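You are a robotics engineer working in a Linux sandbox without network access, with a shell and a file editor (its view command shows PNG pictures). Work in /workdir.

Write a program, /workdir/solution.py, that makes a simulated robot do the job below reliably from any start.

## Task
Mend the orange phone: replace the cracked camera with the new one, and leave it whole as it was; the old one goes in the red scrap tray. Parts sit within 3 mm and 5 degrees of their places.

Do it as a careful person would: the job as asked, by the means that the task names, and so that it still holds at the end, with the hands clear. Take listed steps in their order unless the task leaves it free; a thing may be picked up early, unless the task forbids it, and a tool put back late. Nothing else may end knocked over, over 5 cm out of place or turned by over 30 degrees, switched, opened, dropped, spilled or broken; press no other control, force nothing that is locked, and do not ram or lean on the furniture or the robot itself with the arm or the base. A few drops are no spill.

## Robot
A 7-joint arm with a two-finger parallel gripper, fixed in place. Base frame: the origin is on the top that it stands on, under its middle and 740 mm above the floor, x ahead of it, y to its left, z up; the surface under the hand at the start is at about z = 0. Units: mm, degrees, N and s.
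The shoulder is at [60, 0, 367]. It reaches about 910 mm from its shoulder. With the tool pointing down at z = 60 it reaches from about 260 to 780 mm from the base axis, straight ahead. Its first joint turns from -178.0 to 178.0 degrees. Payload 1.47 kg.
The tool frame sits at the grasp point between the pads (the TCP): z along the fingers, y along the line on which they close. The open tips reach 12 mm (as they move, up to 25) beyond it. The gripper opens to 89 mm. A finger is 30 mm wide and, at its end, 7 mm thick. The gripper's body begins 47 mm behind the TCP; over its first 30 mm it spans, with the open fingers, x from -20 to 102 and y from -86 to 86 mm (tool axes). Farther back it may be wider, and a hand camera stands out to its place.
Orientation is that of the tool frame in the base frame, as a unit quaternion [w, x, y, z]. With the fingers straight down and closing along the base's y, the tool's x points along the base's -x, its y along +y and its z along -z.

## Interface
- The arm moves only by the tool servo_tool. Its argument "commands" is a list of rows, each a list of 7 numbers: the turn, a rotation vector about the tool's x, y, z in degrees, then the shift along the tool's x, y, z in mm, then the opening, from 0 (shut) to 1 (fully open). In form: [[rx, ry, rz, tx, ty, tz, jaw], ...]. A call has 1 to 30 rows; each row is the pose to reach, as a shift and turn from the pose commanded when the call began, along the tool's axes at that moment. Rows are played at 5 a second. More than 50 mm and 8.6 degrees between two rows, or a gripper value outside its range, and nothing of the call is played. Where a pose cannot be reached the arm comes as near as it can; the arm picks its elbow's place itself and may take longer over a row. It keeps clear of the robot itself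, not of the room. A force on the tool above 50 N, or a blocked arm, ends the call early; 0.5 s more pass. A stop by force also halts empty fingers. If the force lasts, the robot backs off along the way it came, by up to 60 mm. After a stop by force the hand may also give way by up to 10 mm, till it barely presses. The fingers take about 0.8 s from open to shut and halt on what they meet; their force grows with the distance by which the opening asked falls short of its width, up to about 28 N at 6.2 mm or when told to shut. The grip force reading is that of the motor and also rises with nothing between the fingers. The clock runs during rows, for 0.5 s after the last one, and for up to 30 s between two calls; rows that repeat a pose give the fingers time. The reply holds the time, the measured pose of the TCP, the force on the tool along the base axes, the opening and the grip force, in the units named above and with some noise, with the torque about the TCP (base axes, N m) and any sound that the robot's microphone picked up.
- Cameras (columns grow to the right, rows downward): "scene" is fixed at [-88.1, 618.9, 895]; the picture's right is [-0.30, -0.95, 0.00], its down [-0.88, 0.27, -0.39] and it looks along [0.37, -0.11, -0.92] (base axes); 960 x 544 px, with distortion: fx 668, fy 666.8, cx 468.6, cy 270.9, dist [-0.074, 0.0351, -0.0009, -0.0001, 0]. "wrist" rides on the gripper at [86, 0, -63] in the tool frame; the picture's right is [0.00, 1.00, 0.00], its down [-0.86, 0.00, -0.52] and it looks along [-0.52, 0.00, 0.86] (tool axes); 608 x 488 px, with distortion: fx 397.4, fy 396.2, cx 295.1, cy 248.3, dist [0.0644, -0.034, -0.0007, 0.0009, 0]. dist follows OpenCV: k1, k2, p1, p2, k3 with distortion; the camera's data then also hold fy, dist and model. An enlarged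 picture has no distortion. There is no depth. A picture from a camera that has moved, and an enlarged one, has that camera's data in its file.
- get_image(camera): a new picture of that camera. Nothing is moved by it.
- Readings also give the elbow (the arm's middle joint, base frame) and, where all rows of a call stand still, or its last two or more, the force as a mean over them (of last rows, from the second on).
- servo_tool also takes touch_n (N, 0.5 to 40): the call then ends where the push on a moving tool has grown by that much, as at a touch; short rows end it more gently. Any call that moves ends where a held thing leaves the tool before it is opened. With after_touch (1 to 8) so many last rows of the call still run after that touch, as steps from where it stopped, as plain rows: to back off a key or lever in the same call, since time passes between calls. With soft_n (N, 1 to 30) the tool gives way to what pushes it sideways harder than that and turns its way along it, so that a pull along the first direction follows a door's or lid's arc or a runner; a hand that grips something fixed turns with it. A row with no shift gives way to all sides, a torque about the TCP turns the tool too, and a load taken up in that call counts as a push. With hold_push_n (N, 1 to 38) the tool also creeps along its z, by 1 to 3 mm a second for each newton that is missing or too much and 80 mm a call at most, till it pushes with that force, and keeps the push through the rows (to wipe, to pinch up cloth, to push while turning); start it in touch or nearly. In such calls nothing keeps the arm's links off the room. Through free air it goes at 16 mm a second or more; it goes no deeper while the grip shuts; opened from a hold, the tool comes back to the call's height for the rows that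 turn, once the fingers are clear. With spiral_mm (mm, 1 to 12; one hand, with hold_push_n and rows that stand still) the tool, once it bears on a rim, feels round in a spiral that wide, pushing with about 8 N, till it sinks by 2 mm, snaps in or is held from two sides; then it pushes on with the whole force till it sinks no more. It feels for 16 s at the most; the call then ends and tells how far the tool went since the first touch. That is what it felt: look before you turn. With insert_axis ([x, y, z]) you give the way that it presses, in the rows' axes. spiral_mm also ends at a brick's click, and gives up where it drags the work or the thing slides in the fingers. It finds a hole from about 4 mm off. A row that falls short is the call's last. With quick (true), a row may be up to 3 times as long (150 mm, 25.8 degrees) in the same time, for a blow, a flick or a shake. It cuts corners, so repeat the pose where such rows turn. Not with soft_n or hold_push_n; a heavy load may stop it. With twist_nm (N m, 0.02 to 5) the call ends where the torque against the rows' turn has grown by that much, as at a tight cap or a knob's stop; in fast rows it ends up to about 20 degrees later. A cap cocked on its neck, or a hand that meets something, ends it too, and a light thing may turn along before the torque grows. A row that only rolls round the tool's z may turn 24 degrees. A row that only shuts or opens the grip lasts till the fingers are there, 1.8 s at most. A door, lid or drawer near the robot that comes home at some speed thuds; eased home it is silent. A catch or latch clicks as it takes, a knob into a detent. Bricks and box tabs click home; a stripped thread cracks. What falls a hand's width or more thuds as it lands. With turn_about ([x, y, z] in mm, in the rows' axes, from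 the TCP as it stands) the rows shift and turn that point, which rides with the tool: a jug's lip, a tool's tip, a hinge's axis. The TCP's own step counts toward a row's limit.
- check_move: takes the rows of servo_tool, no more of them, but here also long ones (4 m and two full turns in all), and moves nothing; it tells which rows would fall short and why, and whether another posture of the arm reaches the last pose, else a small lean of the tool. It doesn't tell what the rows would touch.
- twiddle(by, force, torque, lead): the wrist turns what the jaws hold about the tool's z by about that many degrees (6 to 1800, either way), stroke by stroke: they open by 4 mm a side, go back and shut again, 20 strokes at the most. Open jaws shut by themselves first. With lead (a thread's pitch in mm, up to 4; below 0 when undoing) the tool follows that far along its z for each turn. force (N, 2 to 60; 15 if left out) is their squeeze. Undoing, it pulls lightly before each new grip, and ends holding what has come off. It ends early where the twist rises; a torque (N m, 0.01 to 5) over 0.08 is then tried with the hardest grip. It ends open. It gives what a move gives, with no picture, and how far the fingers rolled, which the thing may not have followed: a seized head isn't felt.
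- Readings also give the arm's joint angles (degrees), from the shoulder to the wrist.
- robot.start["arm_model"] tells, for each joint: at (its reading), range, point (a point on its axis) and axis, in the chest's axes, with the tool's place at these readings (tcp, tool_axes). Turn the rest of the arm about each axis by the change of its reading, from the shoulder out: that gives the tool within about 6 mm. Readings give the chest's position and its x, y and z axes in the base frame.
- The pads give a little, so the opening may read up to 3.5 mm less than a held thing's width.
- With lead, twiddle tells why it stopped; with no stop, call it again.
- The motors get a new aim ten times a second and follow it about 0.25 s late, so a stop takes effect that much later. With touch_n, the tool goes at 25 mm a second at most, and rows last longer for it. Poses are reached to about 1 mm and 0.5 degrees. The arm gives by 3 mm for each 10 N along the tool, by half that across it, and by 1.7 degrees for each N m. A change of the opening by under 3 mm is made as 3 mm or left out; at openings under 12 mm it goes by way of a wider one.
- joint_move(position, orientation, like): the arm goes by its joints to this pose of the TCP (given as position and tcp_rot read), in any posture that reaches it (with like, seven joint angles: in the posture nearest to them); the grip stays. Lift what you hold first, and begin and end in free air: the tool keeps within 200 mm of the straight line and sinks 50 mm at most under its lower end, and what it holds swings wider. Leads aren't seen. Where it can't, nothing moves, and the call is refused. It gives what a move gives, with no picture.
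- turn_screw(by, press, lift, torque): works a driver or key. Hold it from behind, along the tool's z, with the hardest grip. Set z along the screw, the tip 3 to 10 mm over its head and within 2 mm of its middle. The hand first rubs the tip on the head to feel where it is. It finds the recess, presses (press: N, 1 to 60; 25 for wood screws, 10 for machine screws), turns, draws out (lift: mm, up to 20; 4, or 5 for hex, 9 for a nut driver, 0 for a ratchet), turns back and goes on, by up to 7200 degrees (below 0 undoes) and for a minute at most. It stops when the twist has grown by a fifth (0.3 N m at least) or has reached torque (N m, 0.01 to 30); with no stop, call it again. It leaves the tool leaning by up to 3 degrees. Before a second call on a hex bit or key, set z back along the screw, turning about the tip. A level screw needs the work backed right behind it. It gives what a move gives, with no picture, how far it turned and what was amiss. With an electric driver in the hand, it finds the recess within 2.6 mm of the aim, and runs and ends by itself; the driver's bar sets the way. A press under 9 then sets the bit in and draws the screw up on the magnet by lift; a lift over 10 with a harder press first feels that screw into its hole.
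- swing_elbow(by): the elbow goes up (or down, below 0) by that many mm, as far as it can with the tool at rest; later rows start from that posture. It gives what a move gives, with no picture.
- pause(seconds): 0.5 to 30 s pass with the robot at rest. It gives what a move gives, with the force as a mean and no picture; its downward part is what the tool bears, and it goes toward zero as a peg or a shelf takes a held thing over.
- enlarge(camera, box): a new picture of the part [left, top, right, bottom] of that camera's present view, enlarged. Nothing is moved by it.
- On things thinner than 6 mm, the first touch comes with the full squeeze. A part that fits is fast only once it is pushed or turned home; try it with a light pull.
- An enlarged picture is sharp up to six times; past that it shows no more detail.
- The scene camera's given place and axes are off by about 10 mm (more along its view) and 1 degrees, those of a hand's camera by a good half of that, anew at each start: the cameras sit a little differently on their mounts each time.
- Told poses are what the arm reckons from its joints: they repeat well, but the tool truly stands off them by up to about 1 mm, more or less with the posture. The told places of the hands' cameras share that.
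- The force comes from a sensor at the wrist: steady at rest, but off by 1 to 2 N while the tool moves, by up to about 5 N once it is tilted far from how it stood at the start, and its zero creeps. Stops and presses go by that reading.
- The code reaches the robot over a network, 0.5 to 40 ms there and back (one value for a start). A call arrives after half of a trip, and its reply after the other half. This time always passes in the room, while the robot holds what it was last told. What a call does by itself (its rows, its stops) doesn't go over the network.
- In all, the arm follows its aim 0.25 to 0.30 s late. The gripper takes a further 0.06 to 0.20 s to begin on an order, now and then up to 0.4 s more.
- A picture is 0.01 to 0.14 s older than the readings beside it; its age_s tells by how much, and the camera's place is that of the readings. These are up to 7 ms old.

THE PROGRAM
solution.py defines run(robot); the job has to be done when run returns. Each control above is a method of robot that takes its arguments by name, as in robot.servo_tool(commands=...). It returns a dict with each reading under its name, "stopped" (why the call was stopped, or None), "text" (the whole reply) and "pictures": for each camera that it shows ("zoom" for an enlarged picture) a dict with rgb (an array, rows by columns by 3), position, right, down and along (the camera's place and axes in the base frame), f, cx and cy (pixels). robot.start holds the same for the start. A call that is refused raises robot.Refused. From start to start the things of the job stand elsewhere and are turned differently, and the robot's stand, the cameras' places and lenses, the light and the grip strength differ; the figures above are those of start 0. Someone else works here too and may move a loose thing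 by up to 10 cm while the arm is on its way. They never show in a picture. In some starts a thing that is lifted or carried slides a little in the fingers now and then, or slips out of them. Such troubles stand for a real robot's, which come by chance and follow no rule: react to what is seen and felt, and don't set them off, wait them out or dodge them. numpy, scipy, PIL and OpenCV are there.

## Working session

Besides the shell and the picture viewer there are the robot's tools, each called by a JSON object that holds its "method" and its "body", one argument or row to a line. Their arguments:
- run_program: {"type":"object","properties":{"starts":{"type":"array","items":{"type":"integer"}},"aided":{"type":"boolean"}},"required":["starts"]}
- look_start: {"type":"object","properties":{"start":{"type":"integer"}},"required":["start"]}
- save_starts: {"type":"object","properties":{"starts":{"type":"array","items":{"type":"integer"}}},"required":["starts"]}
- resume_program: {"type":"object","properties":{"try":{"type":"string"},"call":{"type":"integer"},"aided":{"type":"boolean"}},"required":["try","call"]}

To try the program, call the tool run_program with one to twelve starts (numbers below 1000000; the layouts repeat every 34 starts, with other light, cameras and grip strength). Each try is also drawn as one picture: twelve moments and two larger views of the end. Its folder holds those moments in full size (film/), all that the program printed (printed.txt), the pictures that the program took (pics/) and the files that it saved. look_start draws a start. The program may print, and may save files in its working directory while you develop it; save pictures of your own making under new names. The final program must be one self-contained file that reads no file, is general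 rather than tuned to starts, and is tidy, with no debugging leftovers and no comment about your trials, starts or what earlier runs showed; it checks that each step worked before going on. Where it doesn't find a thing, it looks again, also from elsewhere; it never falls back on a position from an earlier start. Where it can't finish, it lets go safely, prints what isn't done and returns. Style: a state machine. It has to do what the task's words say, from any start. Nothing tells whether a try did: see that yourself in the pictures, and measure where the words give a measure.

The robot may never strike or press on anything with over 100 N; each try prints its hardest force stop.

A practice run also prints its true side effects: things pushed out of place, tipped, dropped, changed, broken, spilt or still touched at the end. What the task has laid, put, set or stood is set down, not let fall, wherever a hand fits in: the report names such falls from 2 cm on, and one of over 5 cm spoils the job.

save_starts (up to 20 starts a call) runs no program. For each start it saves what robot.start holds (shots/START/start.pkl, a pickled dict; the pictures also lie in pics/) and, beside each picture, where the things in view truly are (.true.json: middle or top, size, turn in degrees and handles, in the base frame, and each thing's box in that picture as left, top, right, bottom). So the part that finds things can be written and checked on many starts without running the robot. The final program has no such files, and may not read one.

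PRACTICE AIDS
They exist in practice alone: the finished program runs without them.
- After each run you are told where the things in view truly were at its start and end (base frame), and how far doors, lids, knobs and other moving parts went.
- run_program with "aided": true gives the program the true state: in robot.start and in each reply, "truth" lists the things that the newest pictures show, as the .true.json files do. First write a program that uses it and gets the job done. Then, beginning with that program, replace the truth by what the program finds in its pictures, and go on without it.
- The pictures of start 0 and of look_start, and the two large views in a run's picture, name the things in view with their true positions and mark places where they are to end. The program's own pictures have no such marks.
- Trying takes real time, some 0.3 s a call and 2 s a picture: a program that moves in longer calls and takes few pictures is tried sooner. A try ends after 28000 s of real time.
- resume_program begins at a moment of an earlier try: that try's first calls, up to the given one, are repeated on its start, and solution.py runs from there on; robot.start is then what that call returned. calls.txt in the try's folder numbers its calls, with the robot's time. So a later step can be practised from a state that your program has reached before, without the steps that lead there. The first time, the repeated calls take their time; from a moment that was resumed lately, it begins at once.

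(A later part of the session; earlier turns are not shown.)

```bash
cd /workdir; cat dev/job.py
```

```text
# ---------------------------------------------------------------- the parts

def is_white(image):
    return (image.min(axis=-1) > 90) & (np.ptp(image, axis=-1) < 0.3 * image.max(axis=-1))


def is_grey(image):
    return np.ptp(image, axis=-1) < 0.4 * image.max(axis=-1) + 12


@dataclass(eq=False)
class Part:
    """A part of the phone. Its frame is that of its shape, with x toward the phone's camera end."""

    name: str
    shape: Shape
    colour: Callable
    length: float
    width: float
    thickness: float
    seat: np.ndarray
    tool_height: float          # of the TCP over the part's top
    entry: float                # how far above its seat the part is still free
    slack: tuple                # how it may have shifted and turned in the fingers
    heading: float = 180.0
    pad_offset: float = 0.0     # where the part lies along the tool's x
    play: float = 9.0           # how much wider than the part the fingers open
    loose_tool_height: float = None
    attitude: str = "up"        # for a camera also down, leaning or standing
    seated: bool = True
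    place: np.ndarray = None
    attempts: int = 0

    @property
    def is_camera(self):
        return self.shape is CAMERA

    @property
    def is_flat(self):
        return self.attitude in ("up", "down")

    @property
    def face(self):
        return CAMERA_BACK if self.attitude == "down" else self.shape

    def grasp(self, turn=0.0, offset=None):
        """The tool's pose on the part."""
        x, y = -(self.pad_offset if offset is None else offset) * direction(self.heading + turn)
        height = self.tool_height if self.seated or self.loose_tool_height is None else self.loose_tool_height
        return hand_pose(x, y, height, self.heading + turn)

    def corners(self):
        return np.array(list(product((-0.5, 0.5), (-0.5, 0.5), (0, -1)))) * (self.length, self.width, self.thickness)

    def block(self):
        return Block(flat(*self.place[:3, 3], yaw_of(self.place)), self.length, self.width)


def camera_part(name, seated):
    return Part(name, CAMERA, is_gold, 12.8, 12.8, 4.4, flat(48, 15, 30.7), 21.7, 6, (1, 3, 0.3, 1, 0.01, 2),
                heading=90, pad_offset=-6, play=5, seated=seated)


def phone_layers():
    """What covers the camera, from the outside in."""
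    return [
        Part("bumper case", CASE, is_orange, 124.6, 61.6, 11.0, flat(0, 0, CASE_HEIGHT), 11.7, 13,
             (4, 1, 2, 0.01, 2, 2), loose_tool_height=15.5),
        Part("rear shell", SHELL, is_white, 121, 58, 9.9, flat(0, 0, 34.1), 14.3, 13, (4, 1, 2, 0.01, 2, 2)),
        Part("top shield", SHIELD, is_grey, 37.7, 54, 8.6, flat(36.7, 0, 33.0), 17.5, 11, (4, 1, 1.5, 0.01, 2, 2)),
        Part("lens bracket", BRACKET, is_grey, 14, 48, 5.6, flat(48, 0, 32.2), 19.5, 8, (3, 1, 0.7, 0.01, 1.5, 2)),
    ]


# ---------------------------------------------------------------- the job

BATTERY_HEIGHT, CARRY_HEIGHT, TRAVEL_HEIGHT, SAFE_HEIGHT = 30.5, 41.0, 90.0, 370.0
TIP_GAP = 0.8           # between the fingertips and what a camera lies on
SEAT_GAP = 2.6          # a part that rests higher than this over its seat has caught on a rim
FLIP_OFFSET = -11.0     # a camera that is to be tipped over is held at the fingers' corner
HOVER = 22.0            # the last look at a part is taken from this far above its grasp
MOST_ATTEMPTS = 14


class Repair:
    """The state machine. Each state is a method that returns the next one, or None at the end."""

    def __init__(self, robot):
        self.robot = robot
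        self.hand = Hand(robot)
        self.eyes = Eyes(self.hand)
        self.bench = None
        self.layers = phone_layers()
        self.old, self.new = camera_part("cracked camera", True), camera_part("new camera", False)
        self.part = self.new    # the part being worked on
        self.hold = None        # its pose in the tool frame while it is gripped
        self.measured = self.new_ready = self.scrapped = False
        self.setups = 0
        self.trouble = None

    def run(self):
        state = self.find_phone
        while state is not None:
            try:
                state = state()
            except (Trouble, self.robot.Refused) as trouble:
                self.trouble = trouble
                state = self.recover

    # ------------------------------------------------------------ states: getting one's bearings

    def find_phone(self):
        hand = self.hand
        self.setups += 1
        if self.setups > 4:
            return self.give_up
        hand.frame = np.eye(4)
        hand.rise(SAFE_HEIGHT, 40)
        room = Grid((-900, -900), (900, 900), 3.0)
        for swing in (0, 35, -70, -35, 140):
            if swing:
                hand.travel(flat(0, 0, 0, swing) @ hand.pose)
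            picture = self.robot.get_image(camera="scene")["pictures"]["scene"]
            phone = spot_phone(View(picture, camera_pose(picture)), room)
            if phone is None:
                phone = spot_phone(self.eyes.look(), room)
            if phone is not None:
                hand.frame = flat(*phone[:2, 3], 0, yaw_of(phone))
                return self.measure_jig
        raise Trouble("the phone does not show")

    def measure_jig(self):
        hand, eyes = self.hand, self.eyes
        hand.unwind(hand_pose(-60, -20, SAFE_HEIGHT))
        grid = Grid.around((-40, 0), 170, 2.0)
        eyes.gains = eyes.gains * BENCH_COLOUR / bench_colour(*eyes.look().plan(grid, 0))
        phone = spot_phone(eyes.look(), grid)
        if phone is None:
            raise Trouble("the phone is not where it seemed to be")
        hand.frame = hand.frame @ flat(*phone[:2, 3], 0, yaw_of(phone))
        views = []
        for stop in ((0, 60, 160), (0, -60, 160), (5, 0, 125), (0, 0, 130, 135), (0, 0, 130, 90), (0, 0, 140, 50)):
            hand.travel(hand_pose(*stop))
            hand.rest(1)
            views.append(eyes.look())
        error, jig, share = calibrate(views)
        if share < 0.5:
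            raise Trouble("the jig's screws could not be measured")
        eyes.error, hand.frame = eyes.error @ error, hand.frame @ jig
        self.measured = True
        return self.choose_step

    # ------------------------------------------------------------ states: what comes next

    def choose_step(self):
        self.part, state = self.next_step()
        self.part.attempts += 1
        if self.part.attempts > MOST_ATTEMPTS:
            return self.give_up
        self.survey()
        return state

    def next_step(self):
        if not self.new_ready:
            return self.new, self.check_new_camera
        if self.old.seated:
            for part in self.layers + [self.old]:
                if part.seated:
                    return part, self.pull_off
                if self.lies_on_jig(part):
                    return part, self.fetch
        if not self.scrapped:
            return self.old, self.fetch
        for part in [self.new] + self.layers[::-1]:
            if not part.seated:
                return part, self.fetch
        return self.layers[0], self.final_check

    def deliver(self):
        """Where the part in the hand goes."""
        part = self.part
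        if part is self.old:
            return self.scrap if self.bench.tray is not None else self.lay_aside
        if part.attitude == "down" and abs(self.hold[0, 3] - FLIP_OFFSET) < 3:
            return self.stand_on_edge
        return self.seat if self.scrapped and self.is_held_square() else self.lay_aside

    def recover(self):
        """Sets down what the hand still holds and takes the hand up."""
        hand = self.hand
        hand.unload()
        if self.hold is not None:
            if self.holding() and not self.part.seated:
                try:
                    self.lay_aside()
                except (Trouble, self.robot.Refused):
                    if self.holding():
                        hand.touch_down(hand.height, 3, 2)
            if self.hold is not None:
                self.release()
        hand.shift((0, 0, max(TRAVEL_HEIGHT - hand.height, 10)), 15)
        return self.choose_step if self.measured else self.find_phone

    def give_up(self):
        missing = [] if self.scrapped else ["the cracked camera is not in the scrap tray"]
        missing += [f"the {part.name} is not fitted" for part in [self.new] + self.layers[::-1] if not part.seated]
        print(f"Not done: {'; '.join(missing) or 'the last check'}. The last trouble: {self.trouble}.")
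        self.hand.shift((0, 0, max(200 - self.hand.height, 0)))
        return None

    # ------------------------------------------------------------ states: taking a part

    def check_new_camera(self):
        self.locate()
        self.new_ready = self.new.attitude == "up"
        return self.choose_step if self.new_ready else self.pick_up

    def pull_off(self):
        part, hand = self.part, self.hand
        hand.sounds = ""
        self.grip(part.seat, part.grasp(), part.width + part.play)
        self.measure_hold(part.slack[:3] + (0.01, 0.01, 2))
        part.seat = self.eyes.tool @ self.hold
        hand.shift((0, 0, CARRY_HEIGHT + part.thickness - part.seat[2, 3]), 2)
        part.seated = not (self.holding() or hand.heard("pop"))
        if not self.holding():
            raise Trouble(f"the {part.name} slipped")
        return self.deliver

    def fetch(self):
        self.locate()
        if self.part is self.old and self.bench.in_tray(self.old.place[:3, 3]):
            self.scrapped = True
            return self.choose_step
        return self.pick_up

    def pick_up(self):
        part = self.part
        grasp, opening = self.plan_grasp()
        self.grip(part.place, grasp, opening)
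        self.hand.shift((0, 0, 8), 2)
        if not self.holding():
            raise Trouble(f"the {part.name} slipped")
        return self.deliver

    # ------------------------------------------------------------ states: putting a part somewhere

    def lay_aside(self):
        part = self.part
        if part.attitude == "standing":
            stances = [(0, 55), (30, 55), (-30, 55)]
        else:
            heading = yaw_of(flat(0, 0, 0) @ inverse(self.hold)) if not part.is_camera else part.heading
            stances = [(heading, 0), (heading + 180, 0)]
        spots = self.free_spots()
        goal = self.first_clear((self.resting_pose(spot, *stance) for stance in stances for spot in spots), 6)
        if goal is None:
            raise Trouble(f"there is no room for the {part.name}")
        self.set_down(goal)
        return self.choose_step

    def scrap(self):
        tray = self.bench.tray
        spots = apply(tray, [(x, y, -TRAY_DEPTH) for x, y in ((-8, 0), (-8, 15), (-8, -15), (8, 0))])
        outward = self.hand.bearing(tray) - yaw_of(self.hand.frame)
        stances = [(heading, 0) for heading in (90, 135, 180, 45)] + [(outward, lean) for lean in (12, 22, 32, 42)]
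        goal = self.first_clear((self.resting_pose(spot, *stance) for stance in stances for spot in spots), 5)
        if goal is None:
            raise Trouble("the scrap tray is out of reach")
        self.carry_over(goal)
        seen = find_tray([self.eyes.look()], Grid.around(tray[:2, 3], 130, 1.5))
        if seen is None:
            raise Trouble("the scrap tray has moved")
        if np.linalg.norm(seen[:2, 3] - tray[:2, 3]) > 8:
            self.bench.tray = seen
            return self.scrap
        self.set_down(goal)
        return self.choose_step

    def stand_on_edge(self):
        """The first half of turning the camera over, on top of the phone, where the hand can lie almost level."""
        part, hand = self.part, self.hand
        poses = (self.resting_pose((x, 0, self.phone_top()), heading, lean)
                 for heading in (0, -20, 15) for lean in (80, 76) for x in (-20, -5))
        goal = self.first_clear(poses, 2, past_phone=True)
        if goal is None:
            raise Trouble("there is no room to turn the new camera over")
        self.set_down(goal)
        part.attitude = "standing"
        hand.rise(TRAVEL_HEIGHT + 30)
        hand.go(hand_pose(*hand.pose[:3, 3], yaw_of(goal)))
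        self.straighten()
        self.grip(part.place, part.grasp(offset=FLIP_OFFSET), part.width + 8)
        return self.lay_aside

    def seat(self):
        part, hand = self.part, self.hand
        self.carry_over(part.seat @ inverse(self.hold))
        if hand.width < part.width - 4:
            hand.go(moved(part.seat @ inverse(self.hold), (0, 0, part.entry)), 2)
        hand.close()
        for twist in (0, 0.6, -0.6):
            self.measure_hold(part.slack)
            if not self.is_held_square():
                return self.lay_aside
            if self.insert(part.seat @ flat(0, 0, 0, twist) @ inverse(self.hold)):
                self.press()
                self.release()
                return self.check_seat if hand.snapped() else self.press_from_above
            self.carry_over(part.seat @ inverse(self.hold))
        raise Trouble(f"the {part.name} does not go in")

    def press_from_above(self):
        part, hand = self.part, self.hand
        hand.set_opening(0)
        hand.go(part.seat @ hand_pose(0, 0, tip_depth(0) + 8, part.heading), 10)
        if hand.touch_down(8 + 2) and hand.height < part.seat[2, 3] + tip_depth(0) + SEAT_GAP + 1:
            self.press()
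        hand.shift((0, 0, 20), 5)
        return self.check_seat

    def check_seat(self):
        part = self.part
        self.hand.opening = min(part.width + 30, OPEN)
        self.approach(moved(part.seat @ part.grasp(), (0, 0, HOVER)))
        pose, share = self.refit(part.seat, part.slack)
        part.seated = share > 0.5 and self.is_at_seat(pose)
        if not part.seated:
            part.place = pose
            raise Trouble(f"the {part.name} does not sit right")
        if part.length > 30:
            self.follow_phone(pose)
        return self.choose_step

    def final_check(self):
        case = self.layers[0]
        self.part = self.old
        self.locate()
        self.scrapped = self.bench.in_tray(self.old.place[:3, 3])
        self.part = case
        self.look_from(0, 0, 160)
        pose, share = self.refit(case.seat, case.slack)
        if share < 0.5 or not self.is_at_seat(pose):
            raise Trouble(f"the {case.name} does not sit right")
        return None if self.scrapped else self.choose_step

    # ------------------------------------------------------------ handling a part

    def holding(self):
        return self.hand.opening == 0 and self.hand.width > 3.5

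    def is_held_square(self):
        """Whether the part lies in the fingers so that they fit into the phone with it."""
        part = self.part
        off = inverse(part.grasp()) @ inverse(self.hold)
        return (part.attitude == "up" and abs(off[0, 3]) < (3 if part.is_camera else 6) and abs(off[2, 3]) < 5
                and np.linalg.norm(turn_of(off)) < 6)

    def is_at_seat(self, pose):
        off = apply(inverse(self.part.seat) @ pose, self.part.corners()) - self.part.corners()
< truncated lines 363-432 >
...         self.hand.rest(5, hold_push_n=force, soft_n=2)
        self.hand.unload()

    def release(self):
        part, hand = self.part, self.hand
        pose = hand.pose @ self.hold
        middle = apply(pose, part.corners()).mean(axis=0)
        top = self.support(middle) + part.thickness
        if PHONE.beside(middle) < 0:
            top = min(top, pose[2, 3])
        part.place, self.hold = flat(*middle[:2], top, yaw_of(pose)), None
        hand.set_opening(max(hand.width, part.width) + part.play, 3)
        hand.shift((0, 0, 20), 5)

    def resting_pose(self, spot, heading, lean):
        """The tool's pose with the part over a spot and the lowest point of both at the spot's level."""
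        pose = hand_pose(0, 0, 0, heading, lean)
        corners = apply(pose @ self.hold, self.part.corners())
        tips = apply(pose, [(x, 0, tip_depth(self.hand.width)) for x in (-15, 15)])
        return moved(pose, np.subtract(spot, (*corners.mean(axis=0)[:2], min(corners[:, 2].min(), tips[:, 2].min()))))

    def carry_over(self, goal):
        """Carries the part, just high enough to clear the phone, until it is above a pose."""
        heading = yaw_of(goal)
        level = self.resting_pose((0, 0, CARRY_HEIGHT), heading, 0)[2, 3]
        leaning = tilt_of(goal) < 172
        above = placed(goal, (*goal[:2, 3], max(level + 5 * leaning, goal[2, 3] + 10)))
        self.approach(hand_pose(*above[:3, 3], heading) if leaning else above, level, 20)
        if leaning:
            self.hand.go(above, 10)
        if not self.holding():
            raise Trouble(f"the {self.part.name} was lost on the way")

    def set_down(self, goal):
        hand = self.hand
        if np.linalg.norm(hand.pose[:2, 3] - goal[:2, 3]) > 3 or np.linalg.norm(hand.offset_to(goal)[:3]) > 3:
            self.carry_over(goal)
        met = hand.touch_down(hand.height - goal[2, 3] - 6, 6, 3) or hand.touch_down(11, 3)
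        if not (met and self.holding()):
            raise Trouble(f"the {self.part.name} did not come to rest")
        if hand.height > goal[2, 3] + 4.5:
            self.bench.bumps.append(Block(flat(*goal[:2, 3], TRAY_HEIGHT), self.part.length, self.part.width))
            raise Trouble(f"something lies under the {self.part.name}")
        self.release()

    # ------------------------------------------------------------ finding room

    def phone_top(self):
        return max([BATTERY_HEIGHT] + [part.seat[2, 3] for part in self.layers[:2] if part.seated])

    def support(self, place):
        if Block(PHONE.pose, 121, 58).beside(place) < 0:
            return self.phone_top()
        return SCREW_HEIGHT if JIG.beside(place) < 0 else self.bench.level(place)

    def lies_on_jig(self, part):
        return part.place is None or JIG.beside(apply(part.place, patch(part.length, part.width))).min() < 0

    def loose_blocks(self):
        return [part.block() for part in self.layers + [self.old, self.new]
                if part is not self.part and not part.seated and part.place is not None]

    def clearance(self, poses, opening, past_phone=False):
        return self.bench.clearance(poses, opening, self.loose_blocks() + ([] if past_phone else [PHONE]))

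    def first_clear(self, poses, room, past_phone=False):
        opening = max(self.hand.width, self.part.width) + self.part.play
        for pose in poses:
            if self.hand.reaches(pose) and self.clearance([pose], opening, past_phone)[0] > room:
                return pose
        return None

    def free_spots(self):
        """Places where the part would lie level with room round it, the best first."""
        part, bench = self.part, self.bench
        spots = Grid((-220, -230), (110, 260), 5.0).points(0).reshape(-1, 3)
        under = spots[:, None] + patch(part.length, part.width)
        margin = 26 if part.is_camera else 11
        on_mat, on_table = bench.room(bench.mat, under) > margin, bench.room(bench.table, under) > margin
        bare = morph(bench.table | bench.mat, cv2.MORPH_CLOSE, 9, bench.grid)
        free = bench.room(bare, spots[:, None] + patch(30, part.width + 24)) > 5
        for block in bench.blocks(self.loose_blocks()):
            free &= block.beside(under).min(axis=1) > (26 if block.half.max() < 7 else margin + 4)
        spots[:, 2] = MAT_HEIGHT * on_mat
        cost = np.linalg.norm(spots - (-10, 0, 0), axis=1) + 150 * on_table
        return [spots[k] for k in np.argsort(cost) if free[k] and (on_mat[k] or on_table[k])]

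    def plan_grasp(self):
        """The grasp on a loose part that is nearest to the wanted one and leaves the fingers room, and its opening."""
        part = self.part
        wanted = FLIP_OFFSET if part.attitude in ("down", "standing") else part.pad_offset
        sides = (0, 90, 180, 270) if part.is_camera and part.is_flat else (0, 180)
        offsets = [wanted, *np.linspace(-1, 1, 13) * (8 + 0.4 * part.length)]
        on_phone = PHONE.beside(part.place[:3, 3]) < 0
        best, best_cost = None, np.inf
        for skew in (0, 12, -12, 24, -24, 38, -38) if part.is_camera else (0,):
            opening = np.abs(direction(skew)).sum() * part.width + part.play + (1.5 if part.is_flat else 4)
            options = list(product(sides, offsets))
            poses = [part.place @ part.grasp(side + skew, offset) for side, offset in options]
            for (side, offset), pose, room in zip(options, poses, self.clearance(poses, opening, on_phone)):
                cost = (abs(offset - wanted) / 3 + abs(skew) / 6 + abs(wrap(yaw_of(pose) - part.heading)) / 200
                        + 2 * max(4 - room, 0) + 2 * (side != 0 and not part.is_camera))
                if cost < best_cost and room > 0 and self.hand.reaches(pose):
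                    best, best_cost = (side, skew, offset, opening), cost
        if best is None:
            raise Trouble(f"the fingers have no room round the {part.name}")
        side, skew, offset, opening = best
        if part.is_camera:
            part.place, side = part.place @ flat(0, 0, 0, side), 0
        return part.grasp(side + skew, offset), opening

    def approach(self, goal, level=TRAVEL_HEIGHT, step=40.0):
        """Goes to a pose by way of a level; a turn that has no room on the way is made over the jig."""
        hand = self.hand
        above = moved(goal, (0, 0, max(level - goal[2, 3], 0)))
        if self.hold is not None:
            hand.rise(level, 3)
        if np.linalg.norm(hand.pose[:2, 3] - goal[:2, 3]) > 8 or np.linalg.norm(hand.offset_to(goal)[:3]) > 8:
            hand.rise(level, step / 3)
            if self.bench is not None and self.bench.clearance(hand.route(above, 15), hand.opening, []).min() < 3:
                for pose in (hand.pose, above):
                    hand.travel(placed(pose, (-40, 0, pose[2, 3])), step)
            hand.travel(above, step)
        if np.linalg.norm(hand.offset_to(goal)) > 2:
            hand.go(goal, step / 3)

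    def straighten(self):
        if self.hand.is_twisted():
            self.hand.rise(SAFE_HEIGHT - 100, 40)
            self.hand.unwind(hand_pose(-60, -20, SAFE_HEIGHT, 135))

    def overview(self, side):
        self.hand.rise(TRAVEL_HEIGHT)
        self.hand.opening = OPEN
        if abs(wrap(yaw_of(self.hand.pose) - 180)) > 30 or tilt_of(self.hand.pose) < 145:
            self.approach(hand_pose(-30, 0, 200, yaw_of(self.hand.pose)))
            self.straighten()
        self.approach(hand_pose(-20, 85 * side, 340, lean=25))

    def survey(self):
        views = []
        for side in (-1, 1):
            self.overview(side)
            views.append(self.eyes.look())
        if self.bench is None:
            self.bench = Bench(views)
        else:
            self.bench.update(views)

    # ------------------------------------------------------------ finding a loose part

    def look_from(self, x, y, z):
        """Takes the open hand to a place near this one from which it can look down."""
        offsets = sorted(product(range(-160, 161, 20), repeat=2), key=lambda offset: np.hypot(*offset))
        for pose in (hand_pose(x + dx, y + dy, z) for dx, dy in offsets):
            if self.hand.reaches(pose) and self.bench.clearance([pose], OPEN, [])[0] > 8:
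                self.hand.opening = OPEN
                self.approach(pose)
                self.hand.rest(1)
                return
        raise Trouble(f"the {self.part.name} lies out of sight")

    def locate(self):
        """Finds the loose part: where it was last seen, else all over the bench."""
        part = self.part
        inspect = self.inspect_camera if part.is_camera else self.inspect_layer
        guess, part.place = part.place, None
        if guess is not None:
            part.place = inspect(guess)
        for side in (1, -1):
            if part.place is None:
                self.overview(side)
                guesses = self.camera_guesses() if part.is_camera else self.layer_guesses()
                part.place = next((pose for pose in map(inspect, guesses) if pose is not None), None)
        if part.place is None:
            raise Trouble(f"the {part.name} does not show")

    def layer_guesses(self):
        part, view = self.part, self.eyes.look()
        step = 1.5 if part.length > 100 else 0.9
        yaws = range(0, 360, 4 if part.length > 100 else 6)
        found = []
        for grid, z in ((Grid((-270, -330), (250, 330), step), part.thickness + 1),
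                        (Grid((-100, -70), (100, 70), step), part.seat[2, 3] + 4)):
            for guess in search(view, part.shape, grid, z, yaws, 4):
                pose, share = fit([view], part.shape, guess, (9, 9, 9, 6, 6, 9))
                found.append((share * (0.3 + self.colour_share(view, pose)), pose))
        return [pose for _, pose in sorted(found, key=lambda entry: -entry[0])[:4]]

    def colour_share(self, view, pose):
        part = self.part
        strip = patch(2, 0.7 * part.width, x=-0.44 * part.length + 0.02 * part.length * (part.length > 30))
        return share_of(part.colour, view, pose, strip)

    def inspect_layer(self, guess):
        part = self.part
        x, y, z = guess[:3, 3]
        self.look_from(x, y, z + 60 + 0.55 * part.length)
        view = self.eyes.look_at(guess, part.length + 50, part.width + 50)
        yaws = yaw_of(guess) + np.add.outer((0, 180), np.arange(-24, 25, 3)).ravel()
        grid = Grid.around((x, y), part.shape.radius + 30, 0.5 + part.length / 250)
        best, best_share = None, 0.62
        for pose in search(view, part.shape, grid, z, yaws) + [guess]:
            for reach in (5, 2):
                pose, share = fit([view], part.shape, pose, (5, 5, 3, 2, 2, 5), reach)
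            if share > best_share and self.colour_share(view, pose) > 0.5:
                best, best_share = pose, share
        if best is not None and tilt_of(best) < 4:
            level = self.bench.level(best[:3, 3]) + part.thickness
            if abs(level - best[2, 3]) < 4:
                best = flat(*view.slide_to(best[:3, 3], level), yaw_of(best))
        return best

    def camera_guesses(self):
        grid = Grid((-280, -300), (260, 320), 0.7)
        found = []
        for view in self.eyes.quarters():
            image, valid = view.plan(grid, 4)
            gold = morph(is_gold(cv2.GaussianBlur(image, (0, 0), 0.8)) & valid, cv2.MORPH_CLOSE, 8, grid)
            for places in blobs(gold, grid, 15):
                place = np.r_[places.mean(axis=0), 4]
                if (np.ptp(places, axis=0).max() > 26 or self.bench.read(self.bench.tall_gap, place) < 4
                        or any(block.beside(place) < 3 for block in self.loose_blocks())):
                    continue
                in_phone = PHONE.beside(view.slide_to(place, 33)) < 0
                if in_phone:
                    place = view.slide_to(place, self.phone_top() + 3)
                found.append((min(len(places) * grid.step ** 2, 120) - 100 * in_phone, place))
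        guesses = []
        for _, place in sorted(found, key=lambda entry: -entry[0]):
            if all(np.linalg.norm(place - guess[:3, 3]) > 12 for guess in guesses):
                guesses.append(flat(*place))
        return guesses[:5]

    def inspect_camera(self, guess):
        """The pose of a camera module near the guess; notes its attitude."""
        part = self.part
        x, y, z = guess[:3, 3]
        views, sights = [], []
        for side in (-1, 1):
            self.look_from(x + 20, y + 45 * side, z + 150)
            view = self.eyes.look_at(guess, 56, 56)
            grid = Grid.around((x, y), 28, 0.25)
            image, valid = view.plan(grid, z)
            gold = morph(is_gold(cv2.GaussianBlur(image, (0, 0), 1)) & valid, cv2.MORPH_CLOSE, 4, grid)
            patches = [places for places in blobs(gold, grid, 12) if np.ptp(places, axis=0).max() < 24]
            if not patches:
                return None
            centre, sides, angle = cv2.minAreaRect(patches[0].astype(np.float32))
            views.append(view)
            sights.append((np.r_[centre, z], angle + 90 * (sides[0] < sides[1])))
        levels = np.arange(2.0, 46.0, 0.5)
        misses = [np.linalg.norm(views[0].slide_to(sights[0][0], level) - views[1].slide_to(sights[1][0], level))
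                  for level in levels]
        z = levels[np.argmin(misses)]
        middle = np.mean([view.slide_to(sight[0], z) for view, sight in zip(views, sights)], axis=0)
        if self.old.seated and np.linalg.norm(middle - self.old.seat[:3, 3]) < 8:
            return None
        rim = [(a, b, 0) for a in (-5.4, 5.4) for b in (-5.4, 5.4)]
        for part.attitude, shape in (("up", CAMERA), ("down", CAMERA_BACK)):
            for level in (self.support(middle) + part.thickness, z):
                grid = Grid.around(middle, 15, 0.25)
                pose = search(views[0], shape, grid, level, range(0, 90, 5), 1)[0]
                pose, share = fit(views, shape, pose, (3, 3, 3, 1.5, 1.5, 9), 2)
                blank = np.mean([share_of(is_gold, view, pose, patch(6, 6)) for view in views])
                framed = np.mean([share_of(is_gold, view, pose, rim) for view in views])
                if share > 0.7 and framed > 0.7 and tilt_of(pose) < 4 and (blank > 0.8 if shape is CAMERA_BACK else blank < 0.3):
                    top = self.support(middle) + part.thickness
                    return flat(*pose[:2, 3], top if abs(top - pose[2, 3]) < 1.5 else pose[2, 3], yaw_of(pose))
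        propped = any(block.beside(middle) < 10 for block in self.bench.blocks(self.loose_blocks()))
        part.attitude = "leaning" if propped else "standing"
        along = np.degrees(np.angle(sum(np.exp(2j * np.radians(sight[1])) for sight in sights))) / 2
        floor = self.bench.level(middle) if z < SCREW_HEIGHT + 2 else self.support(middle)
        return flat(*middle[:2], floor + part.thickness, along)


def run(robot):
    Repair(robot).run()
```

```bash
cd /workdir; cat dev/hand.py; cat dev/e2.py; cat dev/debug.py
```

```text
# ---------------------------------------------------------------- motion

class Trouble(Exception):
    """A step did not work; the state machine decides what comes next."""


class Hand:
    """Moves the tool. Poses are given in the working frame."""

    def __init__(self, robot):
        self.robot = robot
        self.reading = robot.start
        self.frame = np.eye(4)
        self.opening = OPEN
        self.sounds = ""

    @property
    def pose(self):
        return inverse(self.frame) @ tool_pose(self.reading)

    @property
    def height(self):
        return self.pose[2, 3]

    @property
    def width(self):
        return self.reading["width"]

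    @property
    def force(self):
        return np.asarray(self.reading.get("mean force", self.reading["contact_force"])) @ self.frame[:3, :3]

    def heard(self, sound):
        return sound in self.sounds

    def snapped(self):
        """Whether the last sound was that of a part going home."""
        return self.sounds.rfind("snap") > self.sounds.rfind("pop")

    def play(self, steps, **options):
        """Plays rows of (turn, shift) along the tool's axes; tells why they were cut short."""
        jaw = float(np.clip(self.opening / OPEN, 0, 1))
        rows = [[*map(float, step), jaw] for step in steps]
        self.reading = self.robot.servo_tool(commands=rows, **options)
        self.sounds += str(self.reading.get("heard", ""))
        return self.reading["stopped"]

    def rest(self, rows=2, **options):
        return self.play(np.zeros((rows, 6)), **options)

    def set_opening(self, opening, rows=2):
        self.opening = min(opening, OPEN)
        self.rest(rows)

    def close(self):
        """Shuts the fingers and waits until they stand still."""
        self.opening = 0
        for _ in range(6):
            before = self.width
            if not self.rest(2) and abs(self.width - before) < 0.4:
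                return

    def offset_to(self, goal):
        offset = inverse(self.pose) @ goal
        return np.r_[turn_of(offset), offset[:3, 3]]

    def move(self, goal, step=40.0, **options):
        """Goes straight to a pose, in as many calls as that takes."""
        while True:
            offset = self.offset_to(goal)
            turn = 7.5 if np.hypot(*offset[:2]) > 2 else 8.2
            count = int(max(1, np.ceil(np.linalg.norm(offset[3:]) / step), np.ceil(np.linalg.norm(offset[:3]) / turn)))
            shares = np.arange(1, count + 1) / count
            if count > 1:
                shares = np.r_[0.4 / count, shares[:-1], 1 - 0.4 / count, 1]
            stopped = self.play(np.outer(shares[:30], offset), **options)
            if stopped or len(shares) <= 30:
                return stopped

    def shift(self, by, step=40.0, **options):
        return self.move(moved(self.pose, by), step, **options)

    def settle(self, goal, within=0.25, tries=7):
        """Creeps up on a pose until the measured pose agrees with it."""
        for attempt in range(tries):
            offset = self.offset_to(goal)
            if np.hypot(*offset[3:5]) < within and abs(offset[5]) < 2 * within and np.abs(offset[:3]).max() < within:
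                return
            if np.linalg.norm(offset[3:]) > 3 or np.linalg.norm(offset[:3]) > 2:
                self.move(goal, 20)
            else:
                self.play([0.65 * offset] * 2)

    def touch_down(self, depth, force=2.5, step=1.0):
        """Sinks by up to depth; true if something was met on the way."""
        down = self.pose[:3, :3].T @ [0, 0, -1]
        while depth > 1e-6:
            count = int(min(30, np.ceil(depth / step)))
            stretch = min(depth, count * step)
            if self.play([np.r_[0, 0, 0, down * stretch * k / count] for k in range(1, count + 1)], touch_n=force):
                return True
            depth -= stretch
        return False

    def sink(self, goal, force=2.5):
        """Sinks to a pose, steering to stay straight above it; true if something was met on the way."""
        for _ in range(20):
            if self.height < goal[2, 3] + 0.5:
                break
            offset = self.offset_to(moved(goal, (0, 0, max(self.height - goal[2, 3] - 3, 0))))
            offset[:5] *= 0.6
            if self.play(np.outer((0.4, 0.7, 1), offset), touch_n=force):
                return True
        return False

    def unload(self):
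        """Lets a push die away, so that the hand does not jump when the grip opens."""
        self.rest(3)
        for _ in range(10):
            if np.abs(self.force).max() < 3.5:
                return
            self.play([np.r_[0, 0, 0, self.force @ self.pose[:3, :3] * (0.17, 0.17, 0.24)]] * 4)

    def bearing(self, pose):
        x, y, _ = apply(self.frame, pose[:3, 3]) - SHOULDER
        return float(np.degrees(np.arctan2(y, x)))

    def wrist_angle(self, pose):
        """About what the last joint reads with the tool at this pose."""
        return wrap(self.bearing(pose) - yaw_of(self.frame @ pose))

    def reaches(self, pose):
        wrist = apply(self.frame @ pose, (0, 0, -247)) - SHOULDER
        return np.hypot(*wrist[:2]) > 240 and np.linalg.norm(wrist) < 700 and abs(self.wrist_angle(pose)) < 166

    def go(self, goal, step=40.0):
        """A move through free air."""
        stopped = self.move(goal, step)
        if stopped:
            raise Trouble(f"a move was cut short ({stopped})")

    def rise(self, level, step=15.0):
        if self.height < level - 1.5:
            self.go(moved(self.pose, (0, 0, level - self.height)), step)

    def route(self, goal, spacing):
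        """Poses on the way to a goal, at most so many degrees apart, turning the way that the wrist allows."""
        start = self.pose
        turn = wrap(self.bearing(goal) - self.bearing(start)) + self.reading["joint angles"][6] - self.wrist_angle(goal)
        turn += wrap(yaw_of(goal) - yaw_of(start) - turn)
        shares = np.linspace(0, 1, int(abs(turn) // spacing) + 2)[1:-1]
        return [placed(flat(0, 0, 0, share * turn) @ start, start[:3, 3] + share * (goal - start)[:3, 3])
                for share in shares] + [goal]

    def travel(self, goal, step=40.0):
        for pose in self.route(goal, 140):
            self.go(pose, step)

    def is_twisted(self):
        joints = self.reading["joint angles"]
        return max(abs(joints[2]), abs(joints[4]), abs(joints[6] - self.wrist_angle(self.pose))) > 45

    def unwind(self, goal):
        """Goes to a pose high over the bench and takes up the posture with the elbow on top."""
        pose = self.frame @ goal
        x, y, z, w = Rotation.from_matrix(pose[:3, :3]).as_quat()
        self.reading = self.robot.joint_move(position=pose[:3, 3].tolist(), orientation=[w, x, y, z],
                                             like=[self.bearing(goal), 10, 0, 100, 0, 70, self.wrist_angle(goal)])

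np.set_printoptions(suppress=True,linewidth=170,precision=1)
def run(robot):
    h=Hand(robot); h.frame=flat(354,-594,0,225); h.opening=72; h.rest(1)
    def case():
        r=robot.get_image(camera='wrist'); t=[t for t in r['truth'] if t['name']=='bumper case'][0]
        return apply(inverse(h.frame),t['centre']),t['tilt']
    c,_=case()
    for z,slow in ((27.3,0),(25,0),(27.3,1),(26,0),(28.5,0),(25,1),(27.3,0),(26,0)):
        h.opening=72; h.go(hand_pose(c[0],c[1],42),10); h.sink(hand_pose(c[0],c[1],z),3); z0=h.height; ev=[]
        if slow:
            for o in (62,56,50,44,38,32):
                h.opening=o; s=h.rest(1); ev+= ['L%.0f'%h.width] if s else []
        h.opening=0
        for k in range(3):
            s=h.rest(2); ev+= ['L%.0f'%h.width] if s else []
        w0,z1,F=h.width,h.height,h.force
        h.shift((0,0,8),2); h.go(hand_pose(c[0],c[1],z1+39),5); c1,t1=case(); hold=h.height-c1[2]-5.5
        s=h.move(hand_pose(0,0,z1+39),20); w1=h.width; h.rest(3); w2=h.width; s2=h.move(hand_pose(0,0,h.height-4),2); h.rest(2); c2,t2=case()
        print(z,slow,'z0 %.1f z1 %.1f'%(z0,z1),F,ev,'w',w0,'hold %.1f'%hold,t1,'| over',w1,w2,h.width,'hold %.1f'%(h.height-c2[2]-5.5),c2-h.pose[:3,3],t2,(s or '')[:50],(s2 or '')[:50])
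        if h.width<55: break
        h.shift((0,0,5),2); h.go(hand_pose(-6,-180,h.height),20); h.go(hand_pose(-6,-180,35),10); h.touch_down(15,3); h.set_opening(72,3); h.shift((0,0,15),5); c,_=case()


# ======== DEBUG
import time as _time, traceback as _tb
np.set_printoptions(suppress=True, linewidth=170, precision=1)
_LOG = []
def _log(*a):
    _LOG.append(' '.join(map(str, a)))
    open('log.txt', 'w').write('\n'.join(_LOG) + '\n')
def _six(T):
    return None if T is None else np.r_[T[:3, 3], turn_of(T)]
class _Robot:
    def __init__(s, r):
        s.verbose = False
        s.r, s.start, s.Refused, s.n, s.truth, s.brief = r, r.start, r.Refused, 0, {}, []
    def __getattr__(s, name):
        f = getattr(s.r, name)
        def call(**kw):
            s.n += 1
            out = f(**kw)
            for t in out.get('truth') or []: s.truth[t['name']] = (s.n, t)
            if name == 'servo_tool':
                opts = {k: v for k, v in kw.items() if k != 'commands'}
                if 'hold_push_n' in opts or out['stopped'] or out.get('heard') or s.verbose:
                    P = inverse(s.rep.hand.frame) @ tool_pose(out)
                    _log('     #', s.n, opts, P[:3, 3], 'F', np.array(out.get('mean force', out['contact_force'])), 'w', out['width'], out.get('heard', ''), (out['stopped'] or '').replace('the force on the tool changed by as much as was asked','touch').split('; the commanded')[0][:150])
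            return out
        return call
def _truth(rep):
    n, t = rep.robot.truth.get(rep.part.name, (0, None))
    if t is None or n < rep.robot.n - 1: return ''
    return f"truth {apply(inverse(rep.hand.frame), t['centre'])} top {t['foot_top_z'][1]} yaw {wrap(t['yaw'] + 90 - yaw_of(rep.hand.frame)):.1f} tilt {t['tilt']}"
def _wrap(name, show):
    f = getattr(Repair, name)
    def g(self, *a, **k):
        out = f(self, *a, **k)
        _log('   ', name, self.robot.n, show(self, out, a))
        return out
    setattr(Repair, name, g)
_wrap('refit', lambda s, o, a: f"{_six(o[0])} share {o[1]:.2f} moved {_six(inverse(a[0]) @ o[0])} {_truth(s)}")
_wrap('inspect_camera', lambda s, o, a: f"{_six(a[0])[:3]} -> {_six(o)} {s.part.attitude} {_truth(s)}")
_wrap('inspect_layer', lambda s, o, a: f"{_six(a[0])} -> {_six(o)} {_truth(s)}")
_wrap('survey', lambda s, o, a: f"tray {_six(s.bench.tray)}")
_wrap('grip', lambda s, o, a: f"tool {s.hand.pose[:3, 3]} head {yaw_of(s.hand.pose):.0f} w {s.hand.width} hold {s.hold[:3, 3]}")
_wrap('insert', lambda s, o, a: f"home {a[0][:3, 3]} {yaw_of(a[0]):.1f} at {s.hand.pose[:3, 3]} {yaw_of(s.hand.pose):.1f} {o}")
_wrap('release', lambda s, o, a: f"{_six(s.part.place)}")
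_unload = Hand.unload
def _u(self):
    self.robot.verbose = True; _unload(self); self.robot.verbose = False
#Hand.unload = _u
def run(robot):
    r = _Robot(robot); rep = r.rep = Repair(r); state = rep.find_phone; t0 = _time.time(); troubles = 0
    while state is not None:
        name = state.__name__
        if name not in ('choose_step', 'deliver'): _log(name, rep.part.name, 'call', r.n, 't', rep.hand.reading.get('time_s'))
        try:
            state = state()
        except (Trouble, robot.Refused) as trouble:
            rep.trouble = trouble; state = rep.recover; troubles += 1
            _log('!!', r.n, trouble); print(r.n, name, str(trouble)[:130])
            if troubles >= MAX_TROUBLES: print('debug stop'); break
        except Exception:
            _log(_tb.format_exc()); print(_tb.format_exc()[-900:]); break
    print('calls', r.n, 't', rep.hand.reading.get('time_s'), 'real', round(_time.time() - t0))
MAX_TROUBLES = 3
```

```bash
cd /workdir; sed -n 358,436p dev/job.py
```

```text
        return (part.attitude == "up" and abs(off[0, 3]) < (3 if part.is_camera else 6) and abs(off[2, 3]) < 5
                and np.linalg.norm(turn_of(off)) < 6)

    def is_at_seat(self, pose):
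        off = apply(inverse(self.part.seat) @ pose, self.part.corners()) - self.part.corners()
        return np.abs(off[:, :2]).max() < 3.5 and np.abs(off[:, 2]).max() < 2.2

    def follow_phone(self, pose):
        """The phone has some play in its jig: moves the outer parts' seats along with the part just fitted."""
        before = self.part.seat
        drift = flat(*pose[:2, 3], 0, yaw_of(pose)) @ inverse(flat(*before[:2, 3], 0, yaw_of(before)))
        for part in self.layers[:self.layers.index(self.part) + 1]:
            part.seat = drift @ part.seat

    def refit(self, guess, slack, reach=4.0):
        """Takes a close look at the part; gives its pose and the share of its edges that were found."""
        part = self.part
        self.hand.rest(1)
        view = self.eyes.look_at(guess, part.length + 24, part.width + 24)
        best, best_share = guess, 0.0
        for slide in (0, -4, 4, -8, 8):
            pose, share = fit([view], part.face, moved(guess, slide * view.tool[:3, 0]), slack, reach)
            if share > best_share:
                best, best_share = pose, share
            if share > 0.75:
                break
        return best, best_share

    def measure_hold(self, slack):
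        pose, share = self.refit(self.hand.pose @ self.hold, slack)
        if share < 0.5 or not self.holding():
            raise Trouble(f"the {self.part.name} does not show in the fingers")
        self.hold = inverse(self.eyes.tool) @ pose

    def grip(self, place, grasp, opening):
        part, hand = self.part, self.hand
        hand.opening = opening
        self.approach(moved(place @ grasp, (0, 0, HOVER)))
        if part.is_flat:
            place, share = self.refit(place, (4, 4, 0.01, 0.01, 0.01, 4))
            if share < 0.5:
                raise Trouble(f"the {part.name} is not where it was")
        goal = place @ grasp
        hand.go(moved(goal, (0, 0, part.thickness + 5 if part.is_flat else 16)), 10)
        if hand.sink(moved(goal, (0, 0, -5 * part.is_camera)), 3):
            early = hand.height + TIP_GAP - goal[2, 3]
            if early > 3.5:
                raise Trouble(f"a finger met something beside the {part.name}")
            if early < 1.2:
                place = moved(place, (0, 0, early * part.is_camera))
                hand.shift((0, 0, TIP_GAP))
        hand.close()
        self.hold = inverse(hand.pose) @ place
        if not self.holding() or hand.width > max(part.width + 2.5, 19):
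            raise Trouble(f"the fingers missed the {part.name}")

    def insert(self, home):
        """Lowers the part into its place, feeling round for it if need be; true if it is ready to be pressed home."""
        hand = self.hand
        hand.go(moved(home, (0, 0, self.part.entry + 2)), 5)
        hand.settle(moved(home, (0, 0, self.part.entry + 2)), 0.3, 4)
        hand.sounds = ""
        hand.sink(moved(home, (0, 0, -2)))
        if hand.height > home[2, 3] + SEAT_GAP and self.holding():
            hand.rest(3, hold_push_n=6, spiral_mm=3)
            hand.unload()
        if not self.holding():
            raise Trouble(f"the {self.part.name} slipped")
        return hand.height < home[2, 3] + SEAT_GAP

    def press(self):
        for force in (8, 14, 20, 26, 32, 38):
            if self.hand.snapped():
                break
            self.hand.rest(5, hold_push_n=force, soft_n=2)
        self.hand.unload()

    def release(self):
        part, hand = self.part, self.hand
```

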